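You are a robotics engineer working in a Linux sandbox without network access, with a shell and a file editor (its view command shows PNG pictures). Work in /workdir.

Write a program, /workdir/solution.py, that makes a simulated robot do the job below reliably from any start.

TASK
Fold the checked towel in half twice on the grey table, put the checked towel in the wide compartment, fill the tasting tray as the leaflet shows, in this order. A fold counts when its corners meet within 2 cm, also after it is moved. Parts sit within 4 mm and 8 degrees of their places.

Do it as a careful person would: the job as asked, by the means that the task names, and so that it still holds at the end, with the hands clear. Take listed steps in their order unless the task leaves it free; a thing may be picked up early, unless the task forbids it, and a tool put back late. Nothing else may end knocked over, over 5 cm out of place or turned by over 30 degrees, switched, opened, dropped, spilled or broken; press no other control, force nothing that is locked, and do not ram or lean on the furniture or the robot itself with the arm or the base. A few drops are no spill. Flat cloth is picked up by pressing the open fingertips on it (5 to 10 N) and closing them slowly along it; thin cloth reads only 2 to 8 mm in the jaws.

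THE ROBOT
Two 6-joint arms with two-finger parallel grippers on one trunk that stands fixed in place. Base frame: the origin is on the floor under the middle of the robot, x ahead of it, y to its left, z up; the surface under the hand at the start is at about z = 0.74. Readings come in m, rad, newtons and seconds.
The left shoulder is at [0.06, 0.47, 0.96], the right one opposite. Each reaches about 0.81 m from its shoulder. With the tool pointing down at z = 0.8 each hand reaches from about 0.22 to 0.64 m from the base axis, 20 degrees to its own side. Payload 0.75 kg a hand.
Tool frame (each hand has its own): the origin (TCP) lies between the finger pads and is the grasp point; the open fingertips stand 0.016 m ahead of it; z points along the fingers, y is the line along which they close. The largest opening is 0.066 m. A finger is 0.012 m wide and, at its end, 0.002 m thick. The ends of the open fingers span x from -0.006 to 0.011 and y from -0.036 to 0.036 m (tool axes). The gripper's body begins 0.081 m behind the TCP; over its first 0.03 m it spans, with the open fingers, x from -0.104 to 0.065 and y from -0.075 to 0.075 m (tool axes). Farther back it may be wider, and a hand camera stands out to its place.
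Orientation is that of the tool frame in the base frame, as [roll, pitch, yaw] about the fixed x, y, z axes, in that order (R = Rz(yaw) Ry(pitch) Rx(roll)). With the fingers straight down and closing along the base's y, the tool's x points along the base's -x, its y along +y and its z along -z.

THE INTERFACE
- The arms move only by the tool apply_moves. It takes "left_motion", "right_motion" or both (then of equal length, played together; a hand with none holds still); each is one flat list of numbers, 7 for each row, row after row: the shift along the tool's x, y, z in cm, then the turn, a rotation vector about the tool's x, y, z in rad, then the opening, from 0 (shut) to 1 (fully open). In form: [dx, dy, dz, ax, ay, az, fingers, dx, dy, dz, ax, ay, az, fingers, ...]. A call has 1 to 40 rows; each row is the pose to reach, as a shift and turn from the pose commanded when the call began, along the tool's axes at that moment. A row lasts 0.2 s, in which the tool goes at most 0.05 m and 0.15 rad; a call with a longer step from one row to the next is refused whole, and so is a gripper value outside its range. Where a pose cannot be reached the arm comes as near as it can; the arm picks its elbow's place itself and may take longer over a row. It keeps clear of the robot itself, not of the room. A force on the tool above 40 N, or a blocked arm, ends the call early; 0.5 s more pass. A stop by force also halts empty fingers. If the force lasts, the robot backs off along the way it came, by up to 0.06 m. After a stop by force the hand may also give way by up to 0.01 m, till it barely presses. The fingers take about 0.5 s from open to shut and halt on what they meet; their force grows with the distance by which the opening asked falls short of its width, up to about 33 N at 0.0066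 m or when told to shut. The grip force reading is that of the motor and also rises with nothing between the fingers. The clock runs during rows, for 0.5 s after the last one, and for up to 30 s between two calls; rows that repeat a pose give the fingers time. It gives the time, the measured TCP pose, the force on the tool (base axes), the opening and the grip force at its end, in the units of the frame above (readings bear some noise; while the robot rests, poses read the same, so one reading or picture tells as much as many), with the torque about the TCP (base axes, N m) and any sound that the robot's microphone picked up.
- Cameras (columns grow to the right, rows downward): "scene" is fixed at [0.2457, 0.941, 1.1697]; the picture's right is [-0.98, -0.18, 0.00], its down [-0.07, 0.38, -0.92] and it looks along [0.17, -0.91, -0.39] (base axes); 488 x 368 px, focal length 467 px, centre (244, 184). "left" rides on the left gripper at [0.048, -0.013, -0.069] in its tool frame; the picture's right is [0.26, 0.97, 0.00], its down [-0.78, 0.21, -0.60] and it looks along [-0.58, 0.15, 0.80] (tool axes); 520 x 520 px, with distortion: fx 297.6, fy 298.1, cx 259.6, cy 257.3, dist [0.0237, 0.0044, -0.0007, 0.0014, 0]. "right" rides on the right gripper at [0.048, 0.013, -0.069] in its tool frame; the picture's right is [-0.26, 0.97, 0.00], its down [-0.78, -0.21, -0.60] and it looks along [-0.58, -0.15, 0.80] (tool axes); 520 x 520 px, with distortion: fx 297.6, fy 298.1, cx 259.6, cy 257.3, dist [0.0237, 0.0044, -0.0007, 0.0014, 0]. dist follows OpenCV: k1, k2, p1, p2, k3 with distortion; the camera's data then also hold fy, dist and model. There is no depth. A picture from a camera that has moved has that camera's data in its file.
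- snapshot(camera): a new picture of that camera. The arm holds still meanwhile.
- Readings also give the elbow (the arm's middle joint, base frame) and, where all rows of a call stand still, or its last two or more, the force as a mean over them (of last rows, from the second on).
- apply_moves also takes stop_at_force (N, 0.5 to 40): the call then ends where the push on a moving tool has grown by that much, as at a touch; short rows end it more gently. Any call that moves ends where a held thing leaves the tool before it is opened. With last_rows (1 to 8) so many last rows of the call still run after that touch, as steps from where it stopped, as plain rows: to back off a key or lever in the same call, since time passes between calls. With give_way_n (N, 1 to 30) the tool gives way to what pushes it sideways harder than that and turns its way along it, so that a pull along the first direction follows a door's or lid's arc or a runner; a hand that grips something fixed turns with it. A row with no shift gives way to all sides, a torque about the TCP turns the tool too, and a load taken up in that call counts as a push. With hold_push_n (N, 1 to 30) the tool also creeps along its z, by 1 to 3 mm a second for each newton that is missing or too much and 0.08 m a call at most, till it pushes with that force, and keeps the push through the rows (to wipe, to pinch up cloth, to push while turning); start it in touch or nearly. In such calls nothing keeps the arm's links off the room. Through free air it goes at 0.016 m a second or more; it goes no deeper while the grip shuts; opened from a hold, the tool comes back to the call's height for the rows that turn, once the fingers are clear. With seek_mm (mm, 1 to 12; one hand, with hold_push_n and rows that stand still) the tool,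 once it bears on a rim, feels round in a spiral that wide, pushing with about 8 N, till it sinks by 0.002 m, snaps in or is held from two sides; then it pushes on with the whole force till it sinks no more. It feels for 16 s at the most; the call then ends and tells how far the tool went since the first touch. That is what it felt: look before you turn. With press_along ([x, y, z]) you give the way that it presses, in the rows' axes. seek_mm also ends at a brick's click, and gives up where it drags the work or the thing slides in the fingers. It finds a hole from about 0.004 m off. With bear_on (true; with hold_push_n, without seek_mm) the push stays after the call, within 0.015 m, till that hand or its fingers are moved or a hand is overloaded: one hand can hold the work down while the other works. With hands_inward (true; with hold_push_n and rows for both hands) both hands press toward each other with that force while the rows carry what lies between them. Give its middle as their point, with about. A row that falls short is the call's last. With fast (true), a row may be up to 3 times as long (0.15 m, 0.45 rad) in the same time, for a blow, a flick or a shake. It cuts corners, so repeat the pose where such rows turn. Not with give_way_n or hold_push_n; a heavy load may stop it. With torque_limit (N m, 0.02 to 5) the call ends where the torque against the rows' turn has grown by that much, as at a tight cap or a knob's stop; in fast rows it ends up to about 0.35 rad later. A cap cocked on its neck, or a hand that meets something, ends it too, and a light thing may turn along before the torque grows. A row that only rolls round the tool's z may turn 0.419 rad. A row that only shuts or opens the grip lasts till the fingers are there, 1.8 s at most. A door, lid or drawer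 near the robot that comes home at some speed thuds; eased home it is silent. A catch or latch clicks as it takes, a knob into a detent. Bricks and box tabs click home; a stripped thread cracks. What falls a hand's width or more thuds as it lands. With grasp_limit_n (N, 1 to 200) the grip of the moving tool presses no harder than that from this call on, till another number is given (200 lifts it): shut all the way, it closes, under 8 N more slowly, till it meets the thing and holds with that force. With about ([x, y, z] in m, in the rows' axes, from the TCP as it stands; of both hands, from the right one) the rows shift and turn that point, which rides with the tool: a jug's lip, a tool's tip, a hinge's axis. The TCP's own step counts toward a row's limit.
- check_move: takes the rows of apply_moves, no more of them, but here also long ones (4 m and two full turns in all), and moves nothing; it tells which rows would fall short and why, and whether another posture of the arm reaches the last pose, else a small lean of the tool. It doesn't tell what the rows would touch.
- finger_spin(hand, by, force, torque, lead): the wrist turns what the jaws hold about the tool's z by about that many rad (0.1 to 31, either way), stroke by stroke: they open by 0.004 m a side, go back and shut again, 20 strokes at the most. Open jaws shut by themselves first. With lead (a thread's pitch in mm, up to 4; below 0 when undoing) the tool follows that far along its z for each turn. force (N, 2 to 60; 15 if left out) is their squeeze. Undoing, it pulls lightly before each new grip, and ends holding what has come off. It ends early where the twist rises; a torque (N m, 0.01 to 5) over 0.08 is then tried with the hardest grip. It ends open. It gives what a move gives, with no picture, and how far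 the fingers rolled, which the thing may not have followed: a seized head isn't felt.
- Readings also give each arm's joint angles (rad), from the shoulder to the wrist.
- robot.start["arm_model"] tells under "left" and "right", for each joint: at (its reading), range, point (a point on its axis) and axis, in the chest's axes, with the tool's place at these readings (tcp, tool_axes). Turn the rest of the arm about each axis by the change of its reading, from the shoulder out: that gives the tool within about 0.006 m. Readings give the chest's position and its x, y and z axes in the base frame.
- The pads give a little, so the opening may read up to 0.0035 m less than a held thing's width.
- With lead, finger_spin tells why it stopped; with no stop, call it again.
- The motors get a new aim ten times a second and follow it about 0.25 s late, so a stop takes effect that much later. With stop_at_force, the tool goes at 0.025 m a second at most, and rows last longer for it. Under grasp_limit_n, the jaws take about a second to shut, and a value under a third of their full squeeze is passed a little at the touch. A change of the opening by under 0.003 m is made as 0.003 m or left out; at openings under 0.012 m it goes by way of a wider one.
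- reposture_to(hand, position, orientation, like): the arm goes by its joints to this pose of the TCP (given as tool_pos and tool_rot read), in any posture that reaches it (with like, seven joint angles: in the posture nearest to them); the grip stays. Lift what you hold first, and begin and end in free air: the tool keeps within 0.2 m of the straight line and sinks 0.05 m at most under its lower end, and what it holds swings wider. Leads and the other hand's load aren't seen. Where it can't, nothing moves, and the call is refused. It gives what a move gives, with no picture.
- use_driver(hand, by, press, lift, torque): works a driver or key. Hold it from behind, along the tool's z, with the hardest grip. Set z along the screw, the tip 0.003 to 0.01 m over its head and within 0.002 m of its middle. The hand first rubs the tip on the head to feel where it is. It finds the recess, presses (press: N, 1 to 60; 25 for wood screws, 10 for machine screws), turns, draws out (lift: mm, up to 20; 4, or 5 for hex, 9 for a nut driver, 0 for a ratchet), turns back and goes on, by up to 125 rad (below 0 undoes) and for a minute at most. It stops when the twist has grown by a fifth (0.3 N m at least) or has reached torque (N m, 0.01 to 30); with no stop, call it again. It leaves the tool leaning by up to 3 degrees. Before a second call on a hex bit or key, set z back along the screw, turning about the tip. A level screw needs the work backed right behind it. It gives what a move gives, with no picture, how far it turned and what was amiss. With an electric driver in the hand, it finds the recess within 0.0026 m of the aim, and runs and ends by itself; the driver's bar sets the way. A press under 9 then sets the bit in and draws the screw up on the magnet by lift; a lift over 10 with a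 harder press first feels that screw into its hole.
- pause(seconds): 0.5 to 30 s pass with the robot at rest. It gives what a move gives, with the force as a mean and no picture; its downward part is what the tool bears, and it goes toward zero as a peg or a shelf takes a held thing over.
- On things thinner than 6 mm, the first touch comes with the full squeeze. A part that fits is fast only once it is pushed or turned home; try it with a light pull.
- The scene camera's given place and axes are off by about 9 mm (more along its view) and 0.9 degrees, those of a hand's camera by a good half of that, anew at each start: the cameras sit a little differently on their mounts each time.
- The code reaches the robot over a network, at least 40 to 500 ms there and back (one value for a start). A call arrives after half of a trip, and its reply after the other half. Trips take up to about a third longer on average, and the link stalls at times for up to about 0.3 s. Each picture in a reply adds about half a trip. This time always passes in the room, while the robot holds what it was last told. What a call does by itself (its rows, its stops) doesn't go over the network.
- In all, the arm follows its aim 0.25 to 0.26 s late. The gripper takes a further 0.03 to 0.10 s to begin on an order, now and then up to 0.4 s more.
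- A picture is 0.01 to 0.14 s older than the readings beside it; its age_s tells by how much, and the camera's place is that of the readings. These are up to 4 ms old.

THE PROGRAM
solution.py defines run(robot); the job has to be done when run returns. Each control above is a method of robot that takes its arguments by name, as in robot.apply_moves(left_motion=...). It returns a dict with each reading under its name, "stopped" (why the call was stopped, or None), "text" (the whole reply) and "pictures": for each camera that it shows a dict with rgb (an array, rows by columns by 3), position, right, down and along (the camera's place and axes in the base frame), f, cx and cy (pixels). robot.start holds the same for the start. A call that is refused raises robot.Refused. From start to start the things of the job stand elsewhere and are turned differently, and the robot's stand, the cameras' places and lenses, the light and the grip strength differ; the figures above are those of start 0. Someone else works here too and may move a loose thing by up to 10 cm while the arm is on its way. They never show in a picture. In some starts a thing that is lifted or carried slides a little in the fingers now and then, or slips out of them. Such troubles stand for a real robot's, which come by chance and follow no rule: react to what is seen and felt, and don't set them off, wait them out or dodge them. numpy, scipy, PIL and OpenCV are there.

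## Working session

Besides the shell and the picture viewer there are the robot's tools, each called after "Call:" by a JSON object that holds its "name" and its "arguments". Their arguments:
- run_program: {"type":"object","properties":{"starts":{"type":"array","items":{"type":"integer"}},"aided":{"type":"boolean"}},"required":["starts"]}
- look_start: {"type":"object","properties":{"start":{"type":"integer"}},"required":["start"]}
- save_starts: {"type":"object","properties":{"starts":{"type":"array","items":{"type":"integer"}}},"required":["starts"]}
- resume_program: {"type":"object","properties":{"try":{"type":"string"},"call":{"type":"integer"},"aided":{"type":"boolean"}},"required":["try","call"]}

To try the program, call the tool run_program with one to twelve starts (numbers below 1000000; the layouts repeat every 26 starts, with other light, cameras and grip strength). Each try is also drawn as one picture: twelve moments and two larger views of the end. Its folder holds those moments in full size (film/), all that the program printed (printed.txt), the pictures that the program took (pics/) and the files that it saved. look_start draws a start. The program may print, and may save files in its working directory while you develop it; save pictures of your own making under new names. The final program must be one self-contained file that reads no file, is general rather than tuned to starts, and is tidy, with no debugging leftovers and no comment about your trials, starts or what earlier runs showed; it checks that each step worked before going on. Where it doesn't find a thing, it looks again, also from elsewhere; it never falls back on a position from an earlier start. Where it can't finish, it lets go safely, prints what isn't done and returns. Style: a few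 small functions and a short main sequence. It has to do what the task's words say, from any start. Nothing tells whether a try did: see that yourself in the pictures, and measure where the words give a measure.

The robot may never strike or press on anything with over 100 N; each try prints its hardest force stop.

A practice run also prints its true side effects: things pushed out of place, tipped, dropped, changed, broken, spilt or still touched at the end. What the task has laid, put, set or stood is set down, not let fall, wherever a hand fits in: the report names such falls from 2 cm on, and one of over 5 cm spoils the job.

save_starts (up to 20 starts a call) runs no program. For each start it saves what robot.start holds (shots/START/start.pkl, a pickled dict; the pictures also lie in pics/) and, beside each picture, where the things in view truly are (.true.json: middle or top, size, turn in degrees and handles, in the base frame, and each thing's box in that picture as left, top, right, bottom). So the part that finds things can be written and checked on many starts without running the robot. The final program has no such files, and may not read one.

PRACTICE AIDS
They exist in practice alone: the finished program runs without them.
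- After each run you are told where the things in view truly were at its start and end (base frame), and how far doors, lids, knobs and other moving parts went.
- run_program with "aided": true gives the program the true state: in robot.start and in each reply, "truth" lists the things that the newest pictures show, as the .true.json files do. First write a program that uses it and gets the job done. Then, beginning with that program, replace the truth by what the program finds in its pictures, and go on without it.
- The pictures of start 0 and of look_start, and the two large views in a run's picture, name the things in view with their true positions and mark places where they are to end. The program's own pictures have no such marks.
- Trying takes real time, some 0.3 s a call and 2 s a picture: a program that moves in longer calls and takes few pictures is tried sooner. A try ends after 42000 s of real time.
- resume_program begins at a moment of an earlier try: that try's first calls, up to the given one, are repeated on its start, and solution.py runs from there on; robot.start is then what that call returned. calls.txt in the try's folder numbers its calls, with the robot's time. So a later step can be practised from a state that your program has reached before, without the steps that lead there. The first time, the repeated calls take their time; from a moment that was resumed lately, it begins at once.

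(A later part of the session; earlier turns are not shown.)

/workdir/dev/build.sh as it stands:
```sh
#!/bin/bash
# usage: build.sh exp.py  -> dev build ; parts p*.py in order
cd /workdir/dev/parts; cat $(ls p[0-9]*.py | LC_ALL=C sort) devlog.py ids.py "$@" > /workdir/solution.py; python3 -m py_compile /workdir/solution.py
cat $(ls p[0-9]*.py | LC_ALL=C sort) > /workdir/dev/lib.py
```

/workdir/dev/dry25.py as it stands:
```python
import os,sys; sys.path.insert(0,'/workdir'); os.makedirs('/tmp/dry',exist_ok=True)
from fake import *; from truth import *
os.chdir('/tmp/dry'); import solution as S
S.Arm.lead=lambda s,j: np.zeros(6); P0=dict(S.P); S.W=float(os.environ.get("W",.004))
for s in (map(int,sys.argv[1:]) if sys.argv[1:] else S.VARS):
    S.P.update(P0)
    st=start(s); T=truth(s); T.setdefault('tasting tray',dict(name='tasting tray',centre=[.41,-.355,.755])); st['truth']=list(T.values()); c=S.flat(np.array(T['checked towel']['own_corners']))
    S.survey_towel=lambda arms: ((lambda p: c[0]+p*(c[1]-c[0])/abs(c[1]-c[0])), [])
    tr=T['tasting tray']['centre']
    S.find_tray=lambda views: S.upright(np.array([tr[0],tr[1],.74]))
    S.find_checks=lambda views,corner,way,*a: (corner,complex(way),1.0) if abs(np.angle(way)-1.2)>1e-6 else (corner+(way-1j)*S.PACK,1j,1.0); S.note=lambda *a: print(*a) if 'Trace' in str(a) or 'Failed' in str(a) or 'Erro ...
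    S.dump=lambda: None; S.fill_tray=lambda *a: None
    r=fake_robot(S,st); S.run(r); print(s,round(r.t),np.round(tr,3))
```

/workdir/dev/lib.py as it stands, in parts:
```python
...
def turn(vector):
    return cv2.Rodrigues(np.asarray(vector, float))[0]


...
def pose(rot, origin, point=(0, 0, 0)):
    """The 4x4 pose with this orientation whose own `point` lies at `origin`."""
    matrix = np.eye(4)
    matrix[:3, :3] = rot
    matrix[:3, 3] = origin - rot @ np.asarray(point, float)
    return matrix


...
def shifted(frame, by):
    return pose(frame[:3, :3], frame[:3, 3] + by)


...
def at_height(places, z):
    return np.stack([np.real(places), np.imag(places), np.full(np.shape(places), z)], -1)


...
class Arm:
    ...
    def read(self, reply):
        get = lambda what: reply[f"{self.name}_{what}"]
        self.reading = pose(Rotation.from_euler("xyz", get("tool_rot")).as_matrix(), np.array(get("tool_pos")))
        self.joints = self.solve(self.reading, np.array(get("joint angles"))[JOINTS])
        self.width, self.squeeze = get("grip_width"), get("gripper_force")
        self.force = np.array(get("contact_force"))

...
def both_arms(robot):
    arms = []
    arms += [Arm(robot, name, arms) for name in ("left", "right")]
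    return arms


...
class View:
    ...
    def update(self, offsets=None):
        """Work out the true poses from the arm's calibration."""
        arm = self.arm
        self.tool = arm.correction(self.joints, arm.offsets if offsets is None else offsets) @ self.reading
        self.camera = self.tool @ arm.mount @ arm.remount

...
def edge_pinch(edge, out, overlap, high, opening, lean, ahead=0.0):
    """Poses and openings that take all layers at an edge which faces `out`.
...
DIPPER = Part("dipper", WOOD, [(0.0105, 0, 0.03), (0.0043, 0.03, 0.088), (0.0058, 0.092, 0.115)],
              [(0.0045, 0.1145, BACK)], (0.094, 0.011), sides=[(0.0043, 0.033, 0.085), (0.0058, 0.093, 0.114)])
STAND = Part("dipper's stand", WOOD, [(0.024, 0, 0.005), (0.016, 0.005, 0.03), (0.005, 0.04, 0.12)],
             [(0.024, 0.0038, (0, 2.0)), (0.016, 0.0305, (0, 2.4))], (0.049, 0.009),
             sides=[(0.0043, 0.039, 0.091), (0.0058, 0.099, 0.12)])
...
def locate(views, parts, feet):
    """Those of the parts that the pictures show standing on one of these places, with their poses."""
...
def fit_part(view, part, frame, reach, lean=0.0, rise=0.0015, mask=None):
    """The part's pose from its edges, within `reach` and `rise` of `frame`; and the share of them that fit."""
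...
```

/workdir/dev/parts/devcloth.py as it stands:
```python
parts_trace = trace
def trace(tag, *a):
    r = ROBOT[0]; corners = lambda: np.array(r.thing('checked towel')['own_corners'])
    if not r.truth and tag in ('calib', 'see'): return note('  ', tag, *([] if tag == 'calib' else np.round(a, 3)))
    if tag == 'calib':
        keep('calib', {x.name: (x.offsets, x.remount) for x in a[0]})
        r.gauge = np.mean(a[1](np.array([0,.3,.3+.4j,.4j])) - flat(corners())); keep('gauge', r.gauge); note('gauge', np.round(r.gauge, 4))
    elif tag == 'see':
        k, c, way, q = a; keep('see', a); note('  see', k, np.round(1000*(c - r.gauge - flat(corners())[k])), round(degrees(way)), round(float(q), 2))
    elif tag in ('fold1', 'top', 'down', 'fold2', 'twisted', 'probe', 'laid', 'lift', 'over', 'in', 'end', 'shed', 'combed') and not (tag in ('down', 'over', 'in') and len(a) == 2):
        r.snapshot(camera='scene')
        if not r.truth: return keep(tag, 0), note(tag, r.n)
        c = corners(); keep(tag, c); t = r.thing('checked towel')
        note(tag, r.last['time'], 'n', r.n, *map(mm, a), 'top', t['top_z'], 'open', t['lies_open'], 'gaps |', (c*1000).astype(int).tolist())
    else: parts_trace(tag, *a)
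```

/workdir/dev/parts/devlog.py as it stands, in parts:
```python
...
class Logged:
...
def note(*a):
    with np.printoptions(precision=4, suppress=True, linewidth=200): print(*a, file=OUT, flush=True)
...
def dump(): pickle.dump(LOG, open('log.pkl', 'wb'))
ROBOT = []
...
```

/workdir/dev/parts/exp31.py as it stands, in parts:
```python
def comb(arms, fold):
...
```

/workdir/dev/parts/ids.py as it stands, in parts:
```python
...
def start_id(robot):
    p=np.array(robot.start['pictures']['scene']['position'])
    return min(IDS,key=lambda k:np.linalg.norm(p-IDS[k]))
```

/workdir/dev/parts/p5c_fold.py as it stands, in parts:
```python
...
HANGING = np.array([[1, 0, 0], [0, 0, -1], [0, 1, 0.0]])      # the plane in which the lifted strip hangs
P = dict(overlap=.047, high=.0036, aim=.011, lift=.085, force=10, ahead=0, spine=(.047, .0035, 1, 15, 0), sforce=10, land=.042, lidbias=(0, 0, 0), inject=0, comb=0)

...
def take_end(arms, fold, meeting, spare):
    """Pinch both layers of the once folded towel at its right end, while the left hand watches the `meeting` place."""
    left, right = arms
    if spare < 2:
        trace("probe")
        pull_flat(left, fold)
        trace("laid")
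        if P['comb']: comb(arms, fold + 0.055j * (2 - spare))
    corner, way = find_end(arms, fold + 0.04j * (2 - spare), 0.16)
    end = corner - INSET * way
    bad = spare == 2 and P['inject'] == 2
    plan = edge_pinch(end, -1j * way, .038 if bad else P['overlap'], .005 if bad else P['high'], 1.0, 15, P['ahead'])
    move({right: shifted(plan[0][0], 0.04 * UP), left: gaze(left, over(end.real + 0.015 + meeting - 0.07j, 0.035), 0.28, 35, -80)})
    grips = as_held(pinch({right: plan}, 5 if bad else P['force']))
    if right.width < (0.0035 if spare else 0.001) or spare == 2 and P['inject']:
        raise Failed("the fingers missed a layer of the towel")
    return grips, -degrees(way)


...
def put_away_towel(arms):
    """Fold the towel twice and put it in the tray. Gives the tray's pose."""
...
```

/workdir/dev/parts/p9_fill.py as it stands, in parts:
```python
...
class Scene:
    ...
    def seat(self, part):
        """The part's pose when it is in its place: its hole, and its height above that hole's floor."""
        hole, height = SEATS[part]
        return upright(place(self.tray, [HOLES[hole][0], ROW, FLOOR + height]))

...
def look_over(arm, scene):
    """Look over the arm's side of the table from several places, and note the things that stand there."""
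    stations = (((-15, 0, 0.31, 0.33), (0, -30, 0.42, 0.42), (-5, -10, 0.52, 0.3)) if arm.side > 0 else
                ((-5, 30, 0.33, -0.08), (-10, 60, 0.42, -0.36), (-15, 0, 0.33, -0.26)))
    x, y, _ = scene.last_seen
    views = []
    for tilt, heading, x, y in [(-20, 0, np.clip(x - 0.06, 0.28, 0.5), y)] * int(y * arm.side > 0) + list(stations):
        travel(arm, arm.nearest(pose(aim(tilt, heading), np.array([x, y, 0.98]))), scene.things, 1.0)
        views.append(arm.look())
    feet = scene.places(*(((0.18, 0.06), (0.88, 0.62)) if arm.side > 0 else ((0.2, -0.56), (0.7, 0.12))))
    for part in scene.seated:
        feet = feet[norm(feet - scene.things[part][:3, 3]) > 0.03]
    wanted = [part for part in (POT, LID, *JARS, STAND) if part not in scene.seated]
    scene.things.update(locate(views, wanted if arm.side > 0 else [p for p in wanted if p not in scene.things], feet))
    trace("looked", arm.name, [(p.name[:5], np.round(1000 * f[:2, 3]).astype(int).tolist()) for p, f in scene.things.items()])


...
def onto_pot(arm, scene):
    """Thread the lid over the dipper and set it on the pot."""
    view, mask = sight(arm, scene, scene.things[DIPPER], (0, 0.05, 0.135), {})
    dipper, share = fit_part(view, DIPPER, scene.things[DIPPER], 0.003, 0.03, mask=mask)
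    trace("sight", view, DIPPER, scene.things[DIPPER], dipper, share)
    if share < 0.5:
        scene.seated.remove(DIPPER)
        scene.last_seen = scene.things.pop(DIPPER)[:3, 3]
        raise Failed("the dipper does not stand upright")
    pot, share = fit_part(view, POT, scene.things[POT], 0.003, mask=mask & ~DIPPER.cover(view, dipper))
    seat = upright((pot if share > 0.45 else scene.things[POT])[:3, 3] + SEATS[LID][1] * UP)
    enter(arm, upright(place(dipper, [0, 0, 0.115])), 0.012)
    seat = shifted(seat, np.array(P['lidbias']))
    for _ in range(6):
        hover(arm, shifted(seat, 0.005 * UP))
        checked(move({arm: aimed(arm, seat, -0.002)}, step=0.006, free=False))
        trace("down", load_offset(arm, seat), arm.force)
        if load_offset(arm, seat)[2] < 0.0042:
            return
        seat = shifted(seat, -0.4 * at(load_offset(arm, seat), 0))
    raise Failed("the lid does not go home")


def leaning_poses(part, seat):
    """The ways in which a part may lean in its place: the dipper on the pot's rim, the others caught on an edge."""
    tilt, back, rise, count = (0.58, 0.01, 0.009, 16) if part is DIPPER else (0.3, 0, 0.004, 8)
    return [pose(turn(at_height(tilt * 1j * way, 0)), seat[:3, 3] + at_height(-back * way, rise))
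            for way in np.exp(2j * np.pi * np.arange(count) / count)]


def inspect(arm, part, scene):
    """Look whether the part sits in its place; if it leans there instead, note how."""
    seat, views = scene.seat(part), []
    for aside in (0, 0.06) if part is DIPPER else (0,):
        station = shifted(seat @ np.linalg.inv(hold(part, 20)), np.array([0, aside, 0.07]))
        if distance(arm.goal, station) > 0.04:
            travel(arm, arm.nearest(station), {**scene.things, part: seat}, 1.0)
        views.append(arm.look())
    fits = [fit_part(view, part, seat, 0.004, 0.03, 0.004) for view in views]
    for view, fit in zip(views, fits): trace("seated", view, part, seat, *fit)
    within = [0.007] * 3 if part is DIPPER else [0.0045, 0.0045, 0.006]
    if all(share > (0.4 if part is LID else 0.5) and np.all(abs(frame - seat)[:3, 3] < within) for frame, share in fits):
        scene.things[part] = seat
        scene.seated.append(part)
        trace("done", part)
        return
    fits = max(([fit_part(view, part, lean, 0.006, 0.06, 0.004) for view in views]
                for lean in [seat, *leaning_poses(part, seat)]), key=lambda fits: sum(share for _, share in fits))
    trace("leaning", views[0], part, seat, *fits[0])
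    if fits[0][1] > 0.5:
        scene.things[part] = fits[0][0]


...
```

```bash
cd /workdir/dev; python3 st.py 026 027 028 | cut -c1-160; grep -h "^[0-9]* " ../runs/027*/out.txt | cut -c1-100| head -12; cat parts/exp27.py | head -5; grep -l "AGAIN" ../runs/02[5-9]*/out.txt
```

```text
028  7 ov3  41 ov0  53 y2 107 y0 104 | z -0.3 rise  1.5 Fz  9.4 11.4 dy   1 | w  4.8  3.3 | hem3 121 hem2 123 hem0 115| c0  -4,  8 c1 -16,  2 c3  -7, -1 [23] 
026 12 ov3  -1 ov0  31 y2  69 y0  12 | z  0.3 rise  2.9 Fz  9.0 10.5 dy  10 | w  2.8  2.5 | hem3 148 hem2 143 hem0 114| c0   7, 10 c1  -1,  2 c3   0,  6 [68] 
028 16 ov3  50 ov0  52 y2 116 y0 102 | z -0.2 rise  2.0 Fz 11.6  9.0 dy   5 | w  7.8  3.9 | hem3 108 hem2 106 hem0 103| c0   4,  9 c1  -2,  1 c3   4,  8 [16] 
028  8 ov3  55 ov0  52 y2 112 y0 105 | z -0.0 rise  1.1 Fz  9.3 11.5 dy  -3 | w  7.0  4.1 | hem3 117 hem2 118 hem0 115| c0  -1, -0 c1   0, -2 c3   2,  2 [9] 
026  8 ov3  32 ov0  28 y2 109 y0 105 | z  0.1 rise  1.5 Fz  8.8 10.7 dy  -1 | w  4.1  3.0 | hem3 134 hem2 128 hem0 131| c0  -3,  4 c1  -4, -8 c3   3,  8 [11] 
028 23 ov3  52 ov0  50 y2 104 y0 104 | z -0.3 rise  1.9 Fz 10.2 10.1 dy   0 | w  3.7  3.5 | hem3 118 hem2 118 hem0 113| c0   1,  3 c1   0, -1 c3   2,  7 [20] 
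027  0 ov3  63 ov0  48 y2 106 y0  99 | z  0.6 rise  1.4 Fz  7.9  8.5 dy   3 | w  3.9  3.9 | hem3 104 hem2 110 hem0 111| c0  -3, -4 c1  -1,  0 c3   1,  1 [15] 
028  5 ov3  54 ov0  46 y2 105 y0 103 | z  0.1 rise  0.6 Fz 12.1 13.6 dy  -3 | w 10.4 10.1 | hem3 124 hem2 128 hem0 124| c0  -1, -4 c1  -1, -6 c3   3,  1 [13] 
028  2 ov3  55 ov0  52 y2 109 y0 102 | z  0.1 rise  0.2 Fz 10.9 12.1 dy  -2 | w  9.0  3.4 | hem3 119 hem2 120 hem0 114| c0  -3, -4 c1   0, -2 c3   0,  1 [11] 
026 11 ov3  29 ov0  35 y2 111 y0 110 | z  0.5 rise  2.3 Fz  6.9  8.6 dy   4 | w  6.4  3.2 | hem3 144 hem2 139 hem0 131| c0  -1, -0 c1  -3,  1 c3  -3,  5 [17] 
028  1 ov3  62 ov0  49 y2 105 y0 103 | z  0.3 rise  1.1 Fz 12.0 10.7 dy   1 | w  6.7  3.1 | hem3 111 hem2 111 hem0 115| c0  -3, -1 c1  -3, -6 c3   3,  5 [13] 
026 15 ov3  32 ov0  29 y2 105 y0 105 | z  0.4 rise  1.0 Fz  7.7  8.5 dy   5 | w  9.2  8.3 | hem3 140 hem2 135 hem0 134| c0   0,  2 c1   1, -4 c3   2,  8 [9] 
027 21 ov3  62 ov0  53 y2 112 y0 105 | z  0.1 rise  1.1 Fz  7.3  7.3 dy   2 | w  6.1  4.6 | hem3 102 hem2  99 hem0 101| c0  -2, -1 c1  -1, -1 c3   1,  6 [9] 
026 21 ov3  23 ov0  16 y2  94 y0  65 | z -0.1 rise  0.7 Fz  8.1  9.3 dy  -0 | w  9.5  9.3 | hem3 140 hem2 133 hem0 135| c0  -8,  7 c1   0, -1 c3  -1, 14 [22] 
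026 16 ov3  36 ov0  32 y2 108 y0 106 | z -0.3 rise  0.8 Fz 11.9 12.6 dy   4 | w  8.7  3.0 | hem3 135 hem2 128 hem0 129| c0   1,  1 c1  -2, -7 c3   4,  9 [11] 
026  7 ov3  23 ov0  23 y2  97 y0  86 | z -0.0 rise  0.5 Fz  7.8 19.4 dy  -5 | w  9.9  9.3 | hem3 146 hem2 140 hem0 135| c0 -12, -1 c1   0, -1 c3   0,  7 [14] 
027 24 ov3  51 ov0  48 y2 113 y0 102 | z -0.7 rise  1.8 Fz  7.9 12.1 dy  -2 | w  7.8  5.1 | hem3 111 hem2 109 hem0 103| c0   3, -3 c1  -3, -3 c3   4,  5 [15] 
027 14 ov3  69 ov0  54 y2 110 y0 101 | z  0.0 rise  1.2 Fz  6.6  7.9 dy  -3 | w  6.8  4.0 | hem3 111 hem2 109 hem0 114| c0  -2, -3 c1  -2, -4 c3   4,  6 [10] 
028  6 ov3  58 ov0  52 y2 104 y0 104 | z  0.3 rise  1.6 Fz  9.8 10.1 dy  -1 | w  7.2  4.2 | hem3 116 hem2 105 hem0 110| c0   2,  3 c1  -2,  0 c3   8, 13 [18] 
026 18 ov3  40 ov0  31 y2 107 y0 106 | z  0.5 rise  0.7 Fz  7.3  9.1 dy   2 | w 10.4 10.4 | hem3 138 hem2 131 hem0 132| c0  -2,  0 c1  -2, -3 c3   1, 12 [12] 
026 25 ov3  26 ov0  22 y2 101 y0  94 | z  0.3 rise  3.9 Fz  8.8 10.7 dy   6 | w  3.2  2.9 | hem3 152 hem2 142 hem0 141| c0  -2, -1 c1  -3, -3 c3 -10, 12 [14] 
027 22 ov3  40 ov0  33 y2 100 y0  97 | z  0.9 rise  0.7 Fz  8.0  9.1 dy  -4 | w  6.0  2.9 | hem3 133 hem2 126 hem0 122| c0  -4, -8 c1  -3, -9 c3   0,  7 [16] 
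028 24 ov3  49 ov0  52 y2 102 y0 104 | z  0.3 rise  1.6 Fz  9.2 10.2 dy   0 | w  7.3  3.8 | hem3 107 hem2 100 hem0  85| c0  -2, -6 c1  -4, -6 c3   9, 10 [30] 
028 12 ov3  47 ov0  49 y2 119 y0 104 | z -0.4 rise  1.9 Fz 13.0 12.5 dy   3 | w  6.2  3.5 | hem3 115 hem2 108 hem0  94| c0  -3, -6 c1  -4, -9 c3  -2, 10 [22] 
027  6 ov3  44 ov0  36 y2 125 y0 100 | z -0.0 rise  1.5 Fz  9.2 11.3 dy  -2 | w  8.5  3.4 | hem3 139 hem2 134 hem0 123| c0  -8, -9 c1  -6, -7 c3   4,  8 [21] 
028 21 ov3  54 ov0  54 y2 110 y0 105 | z  0.2 rise  1.7 Fz 11.2 10.2 dy   4 | w  3.7  3.6 | hem3 110 hem2 102 hem0  90| c0  -1, -7 c1  -3, -5 c3   6, 10 [23] 
027  5 ov3  57 ov0  50 y2  85 y0  96 | z  0.0 rise  4.4 Fz  8.1 12.0 dy   5 | w  3.2  3.2 | hem3 123 hem2 116 hem0 108| c0   2, -8 c1   2, -6 c3   4, 10 [25] 
026 14 ov3  43 ov0  34 y2 110 y0 107 | z -0.2 rise  2.6 Fz 10.4 10.6 dy  -0 | w  7.2  2.9 | hem3 132 hem2 126 hem0 118| c0  -5, -9 c1  -5,-14 c3   3, 11 [18] 
026  0 ov3  38 ov0  33 y2 110 y0 104 | z  0.3 rise  3.4 Fz  7.0  8.4 dy  10 | w  6.2  3.2 | hem3 132 hem2 127 hem0 111| c0  -9,-12 c1  -4, -9 c3   1, 11 [24] 
026 22 ov3  34 ov0  27 y2 106 y0 100 | z  0.6 rise  0.2 Fz  8.2  0.5 dy -22 | w 26.0  3.2 | hem3 143 hem2 137 hem0 124| c0  -5,-11 c1  -3, -6 c3   1, 12 [20] st
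027 23 ov3  53 ov0  39 y2 104 y0  97 | z -0.1 rise  2.9 Fz  6.3 10.9 dy  -3 | w  5.5  3.0 | hem3 125 hem2 115 hem0 100| c0 -16,-24 c1  -6,-13 c3   2, 12 [31] 
0 {'spine': (0.045, 0.003, 0.95, 15, 0.003), 'push': 1.5}
   pressed 22 [3.6, -1.2, 3.0] [1.5, -1.3, 1.8]
   pinch 24 [3.6, -1.7, 3.4] [2.6, 0.4, 2.1] [0.0018, 0.0023]
  see 1 (-4-1j) -3 1.44
   pressed 36 [1.5, 0.7, 0.6]
   pinch 37 [0.1, 0.5, 2.7] [0.0044]
  see 2 2j 0 1.42
   hang 40 [85.3, 32.5] -1.0 1.682816743850708
  see 0 (-0-7j) -3 0.97
   brush 57 [-61.8, -78.6, 10.6] [-2.7, 3.1, 6.0]
   brush 58 [-60.3, 2.7, 11.3] [3.7, -12.6, 7.7]
  see 0 (-0-3j) -5 1.08
A, B, C = (.045, .003, .95, 15, .003), (.036, .003, .85, 15, 0), (.052, .0035, 1, 15, .003)
VARS = {7: dict(spine=A), 12: dict(spine=B), 21: dict(spine=C), 0: dict(spine=A, push=1.5), 22: dict(spine=B, push=1.5), 14: dict(spine=C, push=1.5),
        25: dict(spine=A, overlap=.044), 6: dict(spine=B, overlap=.044, push=1.5), 5: dict(spine=C, overlap=.044), 2: dict(spine=A, high=.0045, push=1.5), 23: dict(spine=B, high=.0045), 24: dict(spine=C, high=.0045, push=1.5)}
def run(robot):
    sid = start_id(robot); robot = Logged(robot); ROBOT[:] = [robot]
../runs/026_start11/out.txt
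../runs/026_start16/out.txt
../runs/027_start7/out.txt
../runs/028_start25/out.txt
../runs/029_start25/out.txt
```

```bash
cd /workdir/dev/parts; python3 - <<'E'
import re
s=open('p5c_fold.py').read()
s=s.replace("""        if P['comb']: comb(arms, fold + 0.055j * (2 - spare))
""","")
s=s.replace("""    bad = spare == 2 and P['inject'] == 2
    plan = edge_pinch(end, -1j * way, .038 if bad else P['overlap'], .005 if bad else P['high'], 1.0, 15, P['ahead'])
""","""    plan = edge_pinch(end, -1j * way, P['overlap'], P['high'], 1.0, 15, P['ahead'])
""").replace("5 if bad else P['force']","P['force']").replace(" or spare == 2 and P['inject']:",":")
s=s.replace(", lidbias=(0, 0, 0), inject=0, comb=0)",")")
open('p5c_fold.py','w').write(s)
s=open('p9_fill.py').read()
s=s.replace("    seat = shifted(seat, np.array(P['lidbias']))\n","")
s=s.replace('''    """The ways in which a part may lean in its place: the dipper on the pot's rim, the others caught on an edge."""
    tilt, back, rise, count = (0.58, 0.01, 0.009, 16) if part is DIPPER else (0.3, 0, 0.004, 8)
    return [pose(turn(at_height(tilt * 1j * way, 0)), seat[:3, 3] + at_height(-back * way, rise))
            for way in np.exp(2j * np.pi * np.arange(count) / count)]
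''','''    """The ways in which a part may lean in its place: the dipper on the pot's rim, the others caught on an edge."""
    leans, count = (((0.43, 0.003, 0.002), (0.58, 0.01, 0.009)), 24) if part is DIPPER else (((0.3, 0, 0.004),), 8)
    return [pose(turn(at_height(tilt * 1j * way, 0)), seat[:3, 3] + at_height(-back * way, rise))
            for tilt, back, rise in leans for way in np.exp(2j * np.pi * np.arange(count) / count)]
''')
s=s.replace("""    scene.things.update(locate(views, wanted if arm.side > 0 else [p for p in wanted if p not in scene.things], feet))
""","""    if arm.side < 0:
        wanted = [part for part in wanted if part not in (STAND, *scene.things)]
    scene.things.update(locate(views, wanted, feet))
""")
s=s.replace("fit_part(view, part, lean, 0.006, 0.06, 0.004)","fit_part(view, part, lean, 0.004, 0.05, 0.003)")
open('p9_fill.py','w').write(s)
E
cat > exp32.py <<'E'
A = dict(force=14, sforce=15)
B = dict(force=14, sforce=15, spine=(.047, .0048, 1, 15, 0))
VARS = {**{s: A for s in (3, 13, 21, 17, 16, 8)}, **{s: B for s in (9, 14, 5, 20, 23, 25)}}
def run(robot):
    sid = start_id(robot); robot = Logged(robot); ROBOT[:] = [robot]
    P.update(VARS.get(sid, {})); note(sid, VARS.get(sid))
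    try:
        put_away_towel(both_arms(robot))
    except Exception as e:
        import traceback; note(traceback.format_exc()[-300:])
    finally:
        dump()
E
cd ..; ./build.sh devcloth.py exp32.py; python3 dry25.py 3 9 25
```

```text
3 102 [ 0.46  -0.355  0.755]
9 102 [ 0.46  -0.355  0.755]
25 102 [ 0.51  -0.355  0.755]
```

Call:
{"name": "run_program", "arguments": {"starts": [3,13,21,17,16,8,9,14,5,20,23,25], "aided": true}}

```text
start 3: the program ran to its end; ended at 149 s after 81 calls; force stops 0; side effects: none; picture: runs/032_start3/film.png
truly, at the start (base frame, m): checked towel middle [0.488, 0.018, 0.741], its own corners [[0.335, -0.191, 0.741], [0.637, -0.185, 0.741], [0.634, 0.217, 0.741], [0.333, 0.212, 0.742]], 100% lying open; grey table top [0.635, -0.05, 0.74], turned -90.0 degrees; wide compartment top [0.46, -0.396, 0.748], turned -90.0 degrees; honey pot middle [0.486, 0.451, 0.77], turned 77.0 degrees; honey dipper middle [0.536, 0.269, 0.803], turned -107.0 degrees; pot lid middle [0.63, 0.417, 0.753], turned 37.0 degrees; pale honey jar middle [0.763, 0.255, 0.765], turned -23.0 degrees; amber honey jar middle [0.444, 0.35, 0.765], turned -157.0 degrees; dark honey jar middle [0.79, 0.327, 0.765], turned 4.0 degrees; dipper stand middle [0.536, 0.269, 0.755], turned -107.0 degrees; tasting tray middle [0.46, -0.355, 0.755], turned -90.0 degrees
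truly, at the end (base frame, m): checked towel middle [0.459, -0.396, 0.753], its own corners [[0.373, -0.319, 0.754], [0.373, -0.31, 0.751], [0.371, -0.313, 0.75], [0.38, -0.314, 0.749]], 26% lying open; grey table top [0.635, -0.05, 0.74], turned -90.0 degrees; wide compartment top [0.46, -0.396, 0.748], turned -90.0 degrees; honey pot middle [0.486, 0.451, 0.77], turned 77.0 degrees; honey dipper middle [0.536, 0.269, 0.803], turned -107.0 degrees; pot lid middle [0.63, 0.417, 0.753], turned 37.0 degrees; pale honey jar middle [0.763, 0.255, 0.765], turned -23.0 degrees; amber honey jar middle [0.444, 0.35, 0.765], turned -157.0 degrees; tasting tray middle [0.46, -0.355, 0.755], turned -90.0 degrees; dipper stand middle [0.536, 0.269, 0.755], turned -107.0 degrees; tray leaflet middle [0.826, -0.063, 0.873], turned -93.0 degrees

start 13: the program ran to its end; ended at 167 s after 86 calls; force stops 1, the hardest at 40 N; side effects: none; picture: runs/032_start13/film.png
truly, at the start (base frame, m): checked towel middle [0.456, 0.018, 0.741], its own corners [[0.299, -0.188, 0.741], [0.6, -0.189, 0.741], [0.606, 0.214, 0.741], [0.305, 0.215, 0.742]], 100% lying open; grey table top [0.635, -0.05, 0.74], turned -90.0 degrees; wide compartment top [0.46, -0.396, 0.748], turned -90.0 degrees; honey pot middle [0.667, 0.388, 0.77], turned -155.0 degrees; honey dipper middle [0.64, 0.294, 0.803], turned -81.0 degrees; pot lid middle [0.325, 0.292, 0.753], turned 178.0 degrees; pale honey jar middle [0.531, 0.342, 0.765], turned -159.0 degrees; amber honey jar middle [0.325, 0.473, 0.765], turned 145.0 degrees; dark honey jar middle [0.371, 0.39, 0.765], turned -33.0 degrees; folded teal t-shirt middle [0.49, 1.047, 0.771], turned -89.0 degrees; folded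 teal t-shirt middle [0.482, 1.05, 0.75], turned -91.0 degrees
truly, at the end (base frame, m): checked towel middle [0.452, -0.396, 0.755], its own corners [[0.363, -0.321, 0.753], [0.36, -0.315, 0.751], [0.355, -0.322, 0.75], [0.362, -0.323, 0.749]], 25% lying open; grey table top [0.635, -0.05, 0.74], turned -90.0 degrees; wide compartment top [0.46, -0.396, 0.748], turned -90.0 degrees; honey pot middle [0.667, 0.388, 0.77], turned -155.0 degrees; honey dipper middle [0.64, 0.294, 0.803], turned -81.0 degrees; pot lid middle [0.325, 0.292, 0.753], turned 178.0 degrees; pale honey jar middle [0.531, 0.342, 0.765], turned -159.0 degrees; amber honey jar middle [0.325, 0.473, 0.765], turned 145.0 degrees; dark honey jar middle [0.371, 0.39, 0.765], turned -33.0 degrees; tasting tray middle [0.46, -0.355, 0.755], turned -90.0 degrees; tray leaflet middle [0.807, 0.014, 0.873], turned -89.0 degrees

start 21: the program ran to its end; ended at 247 s after 122 calls; force stops 3, the hardest at 50 N; side effects: none; picture: runs/032_start21/film.png
truly, at the start (base frame, m): checked towel middle [0.488, 0.016, 0.741], its own corners [[0.332, -0.191, 0.741], [0.634, -0.19, 0.741], [0.637, 0.213, 0.741], [0.336, 0.212, 0.742]], 100% lying open; grey table top [0.635, -0.05, 0.74], turned -90.0 degrees; wide compartment top [0.46, -0.396, 0.748], turned -90.0 degrees; honey pot middle [0.498, 0.334, 0.77], turned -106.0 degrees; honey dipper middle [0.666, 0.155, 0.803], turned -90.0 degrees; pot lid middle [0.505, 0.437, 0.753], turned -142.0 degrees; pale honey jar middle [0.311, 0.408, 0.765], turned -96.0 degrees; amber honey jar middle [0.394, 0.298, 0.765], turned 17.0 degrees; dark honey jar middle [0.414, 0.485, 0.765], turned -13.0 degrees; tasting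 tray middle [0.46, -0.355, 0.755], turned -90.0 degrees; dipper stand middle [0.666, 0.155, 0.755], turned -90.0 degrees
truly, at the end (base frame, m): checked towel middle [0.459, -0.387, 0.755], its own corners [[0.359, -0.34, 0.764], [0.365, -0.305, 0.751], [0.375, -0.304, 0.75], [0.382, -0.3, 0.749]], 25% lying open; grey table top [0.635, -0.05, 0.74], turned -90.0 degrees; wide compartment top [0.46, -0.396, 0.748], turned -90.0 degrees; honey pot middle [0.498, 0.334, 0.77], turned -106.0 degrees; honey dipper middle [0.666, 0.155, 0.803], turned -90.0 degrees; pot lid middle [0.505, 0.437, 0.753], turned -142.0 degrees; pale honey jar middle [0.311, 0.408, 0.765], turned -96.0 degrees; amber honey jar middle [0.394, 0.298, 0.765], turned 17.0 degrees; dark honey jar middle [0.414, 0.485, 0.765], turned -13.0 degrees; tasting tray middle [0.46, -0.355, 0.755], turned -90.0 degrees; dipper stand middle [0.666, 0.155, 0.755], turned -90.0 degrees

start 17: the program ran to its end; ended at 136 s after 84 calls; force stops 1, the hardest at 52 N; side effects: none; picture: runs/032_start17/film.png
truly, at the start (base frame, m): checked towel middle [0.484, -0.037, 0.741], its own corners [[0.326, -0.243, 0.741], [0.628, -0.244, 0.741], [0.635, 0.158, 0.741], [0.334, 0.16, 0.742]], 100% lying open; grey table top [0.635, -0.1, 0.74], turned -90.0 degrees; wide compartment top [0.46, -0.446, 0.748], turned -90.0 degrees; honey pot middle [0.521, 0.413, 0.77], turned -81.0 degrees; honey dipper middle [0.683, 0.183, 0.803], turned -72.0 degrees; pot lid middle [0.527, 0.272, 0.753], turned -164.0 degrees; pale honey jar middle [0.408, 0.313, 0.765], turned 177.0 degrees; amber honey jar middle [0.334, 0.268, 0.765], turned 162.0 degrees; dark honey jar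 middle [0.689, 0.263, 0.765], turned -5.0 degrees; folded teal t-shirt middle [0.49, 0.997, 0.771], turned -89.0 degrees; tasting tray middle [0.46, -0.405, 0.755], turned -90.0 degrees; folded teal t-shirt middle [0.482, 1.0, 0.75], turned -91.0 degrees
truly, at the end (base frame, m): checked towel middle [0.455, -0.448, 0.755], its own corners [[0.369, -0.375, 0.754], [0.363, -0.369, 0.752], [0.36, -0.371, 0.75], [0.369, -0.371, 0.749]], 25% lying open; grey table top [0.635, -0.1, 0.74], turned -90.0 degrees; wide compartment top [0.46, -0.446, 0.748], turned -90.0 degrees; honey pot middle [0.521, 0.413, 0.77], turned -81.0 degrees; honey dipper middle [0.683, 0.183, 0.803], turned -72.0 degrees; pot lid middle [0.527, 0.272, 0.753], turned -164.0 degrees; amber honey jar middle [0.334, 0.268, 0.765], turned 162.0 degrees; dark honey jar middle [0.689, 0.263, 0.765], turned -5.0 degrees; tasting tray middle [0.46, -0.405, 0.755], turned -90.0 degrees; dipper stand middle [0.683, 0.183, 0.755], turned -72.0 degrees; tray leaflet middle [0.813, -0.201, 0.873], turned -70.0 degrees

start 16: the program ran to its end; ended at 146 s after 84 calls; force stops 1, the hardest at 40 N; side effects: none; picture: runs/032_start16/film.png
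truly, at the start (base frame, m): checked towel middle [0.42, 0.031, 0.741], its own corners [[0.262, -0.174, 0.741], [0.563, -0.177, 0.741], [0.572, 0.226, 0.741], [0.27, 0.229, 0.742]], 100% lying open; grey table top [0.585, -0.05, 0.74], turned -90.0 degrees; wide compartment top [0.41, -0.396, 0.748], turned -90.0 degrees; honey pot middle [0.335, 0.293, 0.77], turned -9.0 degrees; honey dipper middle [0.671, 0.173, 0.803], turned -52.0 degrees; pot lid middle [0.465, 0.32, 0.753], turned -61.0 degrees; pale honey jar middle [0.68, 0.457, 0.765], turned -27.0 degrees; amber honey jar middle [0.389, 0.493, 0.765], turned 122.0 degrees; dark honey jar middle [0.316, 0.402, 0.765], turned 35.0 degrees; dipper stand middle [0.671, 0.173, 0.755], turned -52.0 degrees; tasting tray middle [0.41, -0.355, 0.755], turned -90.0 degrees
truly, at the end (base frame, m): checked towel middle [0.405, -0.404, 0.756], its own corners [[0.329, -0.316, 0.753], [0.316, -0.327, 0.751], [0.309, -0.333, 0.751], [0.318, -0.336, 0.749]], 25% lying open; grey table top [0.585, -0.05, 0.74], turned -90.0 degrees; wide compartment top [0.41, -0.396, 0.748], turned -90.0 degrees; honey pot middle [0.335, 0.293, 0.77], turned -9.0 degrees; honey dipper middle [0.671, 0.173, 0.803], turned -52.0 degrees; pale honey jar middle [0.68, 0.457, 0.765], turned -27.0 degrees; amber honey jar middle [0.389, 0.493, 0.765], turned 122.0 degrees; dark honey jar middle [0.316, 0.402, 0.765], turned 35.0 degrees; tasting tray middle [0.41, -0.355, 0.755], turned -90.0 degrees; dipper stand middle [0.671, 0.173, 0.755], turned -52.0 degrees; tray leaflet middle [0.746, -0.191, 0.873], turned -79.0 degrees

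start 8: the program ran to its end; ended at 134 s after 85 calls; force stops 0; side effects: none; picture: runs/032_start8/film.png
truly, at the start (base frame, m): checked towel middle [0.38, 0.028, 0.741], its own corners [[0.225, -0.179, 0.741], [0.526, -0.177, 0.741], [0.529, 0.225, 0.741], [0.227, 0.223, 0.742]], 100% lying open; grey table top [0.585, -0.05, 0.74], turned -90.0 degrees; wide compartment top [0.41, -0.396, 0.748], turned -90.0 degrees; honey pot middle [0.63, 0.374, 0.77], turned 82.0 degrees; honey dipper middle [0.668, 0.259, 0.803], turned -72.0 degrees; pot lid middle [0.385, 0.382, 0.753], turned -141.0 degrees; pale honey jar middle [0.503, 0.323, 0.765], turned 35.0 degrees; amber honey jar middle [0.291, 0.337, 0.765], turned -97.0 degrees; dark honey jar middle [0.299, 0.424, 0.765], turned 160.0 degrees; tasting tray middle [0.41, -0.355, 0.755], turned -90.0 degrees; folded teal t-shirt middle [0.44, 1.047, 0.771], turned -89.0 degrees; folded teal t-shirt middle [0.432, 1.05, 0.75], turned -91.0 degrees
truly, at the end (base frame, m): checked towel middle [0.408, -0.394, 0.755], its own corners [[0.313, -0.324, 0.754], [0.316, -0.316, 0.751], [0.315, -0.324, 0.75], [0.325, -0.315, 0.749]], 25% lying open; grey table top [0.585, -0.05, 0.74], turned -90.0 degrees; wide compartment top [0.41, -0.396, 0.748], turned -90.0 degrees; honey pot middle [0.63, 0.374, 0.77], turned 82.0 degrees; pot lid middle [0.385, 0.382, 0.753], turned -141.0 degrees; pale honey jar middle [0.503, 0.323, 0.765], turned 35.0 degrees; amber honey jar middle [0.291, 0.337, 0.765], turned -97.0 degrees; dark honey jar middle [0.299, 0.424, 0.765], turned 160.0 degrees; tasting tray middle [0.41, -0.355, 0.755], turned -90.0 degrees

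start 9: the program ran to its end; ended at 169 s after 82 calls; force stops 1, the hardest at 45 N; side effects: none; picture: runs/032_start9/film.png
truly, at the start (base frame, m): checked towel middle [0.492, 0.026, 0.741], its own corners [[0.342, -0.185, 0.741], [0.644, -0.175, 0.741], [0.635, 0.227, 0.741], [0.334, 0.217, 0.742]], 100% lying open; grey table top [0.635, -0.05, 0.74], turned -90.0 degrees; wide compartment top [0.46, -0.396, 0.748], turned -90.0 degrees; honey pot middle [0.457, 0.305, 0.77], turned 117.0 degrees; honey dipper middle [0.745, 0.237, 0.803], turned -91.0 degrees; pot lid middle [0.557, 0.351, 0.753], turned 171.0 degrees; pale honey jar middle [0.63, 0.435, 0.765], turned 59.0 degrees; amber honey jar middle [0.382, 0.456, 0.765], turned -79.0 degrees; dark honey jar middle [0.334, 0.383, 0.765], turned -154.0 degrees; tasting tray middle [0.46, -0.355, 0.755], turned -90.0 degrees; dipper stand middle [0.745, 0.237, 0.755], turned -91.0 degrees
truly, at the end (base frame, m): checked towel middle [0.449, -0.398, 0.754], its own corners [[0.363, -0.325, 0.754], [0.355, -0.318, 0.751], [0.353, -0.32, 0.75], [0.36, -0.325, 0.749]], 26% lying open; grey table top [0.635, -0.05, 0.74], turned -90.0 degrees; wide compartment top [0.46, -0.396, 0.748], turned -90.0 degrees; honey pot middle [0.457, 0.305, 0.77], turned 117.0 degrees; honey dipper middle [0.745, 0.237, 0.803], turned -91.0 degrees; pot lid middle [0.557, 0.351, 0.753], turned 171.0 degrees; pale honey jar middle [0.63, 0.435, 0.765], turned 59.0 degrees; amber honey jar middle [0.382, 0.456, 0.765], turned -79.0 degrees; dark honey jar middle [0.334, 0.383, 0.765], turned -154.0 degrees; tasting tray middle [0.46, -0.355, 0.755], turned -90.0 degrees; dipper stand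 middle [0.745, 0.237, 0.755], turned -91.0 degrees; tray leaflet middle [0.782, -0.237, 0.873], turned -83.0 degrees

start 14: the program ran to its end; ended at 154 s after 82 calls; force stops 0; side effects: none; picture: runs/032_start14/film.png
truly, at the start (base frame, m): checked towel middle [0.47, 0.031, 0.741], its own corners [[0.312, -0.174, 0.741], [0.613, -0.177, 0.741], [0.622, 0.226, 0.741], [0.32, 0.229, 0.742]], 100% lying open; grey table top [0.635, -0.05, 0.74], turned -90.0 degrees; wide compartment top [0.46, -0.396, 0.748], turned -90.0 degrees; honey pot middle [0.54, 0.411, 0.77], turned -63.0 degrees; honey dipper middle [0.665, 0.266, 0.803], turned -111.0 degrees; pot lid middle [0.509, 0.293, 0.753], turned -160.0 degrees; pale honey jar middle [0.422, 0.379, 0.765], turned 94.0 degrees; amber honey jar middle [0.396, 0.294, 0.765], turned 83.0 degrees; dark honey jar middle [0.737, 0.388, 0.765], turned -138.0 degrees; tasting tray middle [0.46, -0.355, 0.755], turned -90.0 degrees; folded teal t-shirt middle [0.49, 1.047, 0.771], turned -89.0 degrees; folded teal t-shirt middle [0.481, 1.05, 0.75], turned -91.0 degrees; tray leaflet middle [0.744, -0.178, 0.873], turned -88.0 degrees
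truly, at the end (base frame, m): checked towel middle [0.455, -0.391, 0.759], its own corners [[0.376, -0.328, 0.754], [0.375, -0.311, 0.751], [0.374, -0.311, 0.749], [0.391, -0.308, 0.749]], 22% lying open; grey table top [0.635, -0.05, 0.74], turned -90.0 degrees; wide compartment top [0.46, -0.396, 0.748], turned -90.0 degrees; honey pot middle [0.54, 0.411, 0.77], turned -63.0 degrees; pot lid middle [0.509, 0.293, 0.753], turned -160.0 degrees; pale honey jar middle [0.422, 0.379, 0.765], turned 94.0 degrees; amber honey jar middle [0.396, 0.294, 0.765], turned 83.0 degrees; dark honey jar middle [0.737, 0.388, 0.765], turned -138.0 degrees; tasting tray middle [0.46, -0.355, 0.755], turned -90.0 degrees; tray leaflet middle [0.744, -0.178, 0.873], turned -88.0 degrees

start 5: the program ran to its end; ended at 148 s after 85 calls; force stops 2, the hardest at 49 N; side effects: none; picture: runs/032_start5/film.png
truly, at the start (base frame, m): checked towel middle [0.514, -0.023, 0.741], its own corners [[0.365, -0.235, 0.741], [0.666, -0.224, 0.741], [0.657, 0.178, 0.741], [0.356, 0.168, 0.742]], 100% lying open; grey table top [0.635, -0.1, 0.74], turned -90.0 degrees; wide compartment top [0.46, -0.446, 0.748], turned -90.0 degrees; honey pot middle [0.649, 0.358, 0.77], turned 107.0 degrees; honey dipper middle [0.721, 0.198, 0.803], turned -127.0 degrees; pot lid middle [0.458, 0.286, 0.753], turned 85.0 degrees; pale honey jar middle [0.402, 0.378, 0.765], turned -133.0 degrees; amber honey jar middle [0.536, 0.369, 0.765], turned -144.0 degrees; dark honey jar middle [0.325, 0.239, 0.765], turned 150.0 degrees; tasting tray middle [0.46, -0.405, 0.755], turned -90.0 degrees
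truly, at the end (base frame, m): checked towel middle [0.454, -0.442, 0.756], its own corners [[0.452, -0.384, 0.754], [0.356, -0.366, 0.751], [0.36, -0.368, 0.75], [0.365, -0.367, 0.749]], 25% lying open; grey table top [0.635, -0.1, 0.74], turned -90.0 degrees; wide compartment top [0.46, -0.446, 0.748], turned -90.0 degrees; honey pot middle [0.649, 0.358, 0.77], turned 107.0 degrees; pot lid middle [0.458, 0.286, 0.753], turned 85.0 degrees; pale honey jar middle [0.402, 0.378, 0.765], turned -133.0 degrees; amber honey jar middle [0.536, 0.369, 0.765], turned -144.0 degrees; dark honey jar middle [0.325, 0.239, 0.765], turned 150.0 degrees; tasting tray middle [0.46, -0.405, 0.755], turned -90.0 degrees; tray leaflet middle [0.802, -0.264, 0.873], turned -85.0 degrees

start 20: the program ran to its end; ended at 146 s after 82 calls; force stops 1, the hardest at 40 N; side effects: none; picture: runs/032_start20/film.png
truly, at the start (base frame, m): checked towel middle [0.447, 0.02, 0.741], its own corners [[0.3, -0.193, 0.741], [0.601, -0.179, 0.741], [0.588, 0.223, 0.741], [0.287, 0.21, 0.742]], 100% lying open; grey table top [0.585, -0.05, 0.74], turned -90.0 degrees; wide compartment top [0.41, -0.396, 0.748], turned -90.0 degrees; honey pot middle [0.726, 0.386, 0.77], turned -169.0 degrees; honey dipper middle [0.573, 0.295, 0.803], turned -95.0 degrees; pot lid middle [0.527, 0.444, 0.753], turned 7.0 degrees; pale honey jar middle [0.353, 0.395, 0.765], turned -54.0 degrees; amber honey jar middle [0.528, 0.364, 0.765], turned 175.0 degrees; dark honey jar middle [0.398, 0.282, 0.765], turned 155.0 degrees; tasting tray middle [0.41, -0.355, 0.755], turned -90.0 degrees; folded teal t-shirt middle [0.44, 1.047, 0.771], turned -89.0 degrees;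 folded teal t-shirt middle [0.431, 1.05, 0.75], turned -91.0 degrees
truly, at the end (base frame, m): checked towel middle [0.404, -0.392, 0.756], its own corners [[0.309, -0.336, 0.753], [0.316, -0.317, 0.752], [0.321, -0.309, 0.75], [0.329, -0.305, 0.749]], 25% lying open; grey table top [0.585, -0.05, 0.74], turned -90.0 degrees; wide compartment top [0.41, -0.396, 0.748], turned -90.0 degrees; honey pot middle [0.726, 0.386, 0.77], turned -169.0 degrees; honey dipper middle [0.573, 0.295, 0.803], turned -95.0 degrees; pot lid middle [0.527, 0.444, 0.753], turned 7.0 degrees; pale honey jar middle [0.353, 0.395, 0.765], turned -54.0 degrees; amber honey jar middle [0.528, 0.364, 0.765], turned 175.0 degrees; dark honey jar middle [0.398, 0.282, 0.765], turned 155.0 degrees; tasting tray middle [0.41, -0.355, 0.755], turned -90.0 degrees; dipper stand middle [0.573, 0.296, 0.755], turned -95.0 degrees; tray leaflet middle [0.776, -0.027, 0.873], turned -96.0 degrees

start 23: the program ran to its end; ended at 126 s after 82 calls; force stops 0; side effects: none; picture: runs/032_start23/film.png
truly, at the start (base frame, m): checked towel middle [0.453, 0.015, 0.741], its own corners [[0.293, -0.189, 0.741], [0.595, -0.194, 0.741], [0.606, 0.209, 0.741], [0.305, 0.214, 0.742]], 100% lying open; grey table top [0.585, -0.05, 0.74], turned -90.0 degrees; wide compartment top [0.41, -0.396, 0.748], turned -90.0 degrees; honey pot middle [0.395, 0.306, 0.77], turned 70.0 degrees; honey dipper middle [0.638, 0.308, 0.803], turned -99.0 degrees; pot lid middle [0.519, 0.385, 0.753], turned -43.0 degrees; pale honey jar middle [0.682, 0.172, 0.765], turned 170.0 degrees; amber honey jar middle [0.512, 0.279, 0.765], turned -84.0 degrees; dark honey jar middle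 [0.285, 0.299, 0.765], turned 34.0 degrees; tasting tray middle [0.41, -0.355, 0.755], turned -90.0 degrees; dipper stand middle [0.638, 0.308, 0.755], turned -99.0 degrees
truly, at the end (base frame, m): checked towel middle [0.402, -0.396, 0.754], its own corners [[0.313, -0.319, 0.754], [0.311, -0.313, 0.751], [0.307, -0.319, 0.75], [0.314, -0.323, 0.749]], 26% lying open; grey table top [0.585, -0.05, 0.74], turned -90.0 degrees; wide compartment top [0.41, -0.396, 0.748], turned -90.0 degrees; honey pot middle [0.395, 0.306, 0.77], turned 70.0 degrees; honey dipper middle [0.638, 0.308, 0.803], turned -99.0 degrees; pale honey jar middle [0.682, 0.172, 0.765], turned 170.0 degrees; dark honey jar middle [0.285, 0.299, 0.765], turned 34.0 degrees; tasting tray middle [0.41, -0.355, 0.755], turned -90.0 degrees; dipper stand middle [0.638, 0.308, 0.755], turned -99.0 degrees

start 25: the program ran to its end; ended at 206 s after 99 calls; force stops 2, the hardest at 44 N; side effects: none; picture: runs/032_start25/film.png
truly, at the start (base frame, m): checked towel middle [0.487, 0.017, 0.741], its own corners [[0.325, -0.185, 0.741], [0.627, -0.193, 0.741], [0.642, 0.21, 0.741], [0.341, 0.217, 0.742]], 100% lying open; grey table top [0.685, -0.05, 0.74], turned -90.0 degrees; wide compartment top [0.51, -0.396, 0.748], turned -90.0 degrees; honey pot middle [0.547, 0.467, 0.77], turned -123.0 degrees; honey dipper middle [0.704, 0.311, 0.803], turned -97.0 degrees; pot lid middle [0.408, 0.492, 0.753], turned -160.0 degrees; pale honey jar middle [0.397, 0.319, 0.765], turned 118.0 degrees; amber honey jar middle [0.72, 0.419, 0.765], turned -68.0 degrees; dark honey jar middle [0.603, 0.321, 0.765], turned 67.0 degrees; tasting tray middle [0.51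, -0.355, 0.755], turned -90.0 degrees
truly, at the end (base frame, m): checked towel middle [0.501, -0.397, 0.754], its own corners [[0.415, -0.322, 0.756], [0.414, -0.311, 0.751], [0.409, -0.317, 0.751], [0.416, -0.319, 0.749]], 25% lying open; grey table top [0.685, -0.05, 0.74], turned -90.0 degrees; wide compartment top [0.51, -0.396, 0.748], turned -90.0 degrees; honey pot middle [0.547, 0.467, 0.77], turned -123.0 degrees; honey dipper middle [0.704, 0.311, 0.803], turned -97.0 degrees; pot lid middle [0.408, 0.492, 0.753], turned -160.0 degrees; pale honey jar middle [0.397, 0.319, 0.765], turned 118.0 degrees; amber honey jar middle [0.72, 0.419, 0.765], turned -68.0 degrees; dark honey jar middle [0.603, 0.321, 0.765], turned 67.0 degrees; tasting tray middle [0.51, -0.355, 0.755], turned -90.0 degrees; dipper stand middle [0.704, 0.311, 0.755], turned -97.0 degrees; tray leaflet middle [0.792, 0.024, 0.873], turned -89.0 degrees
```

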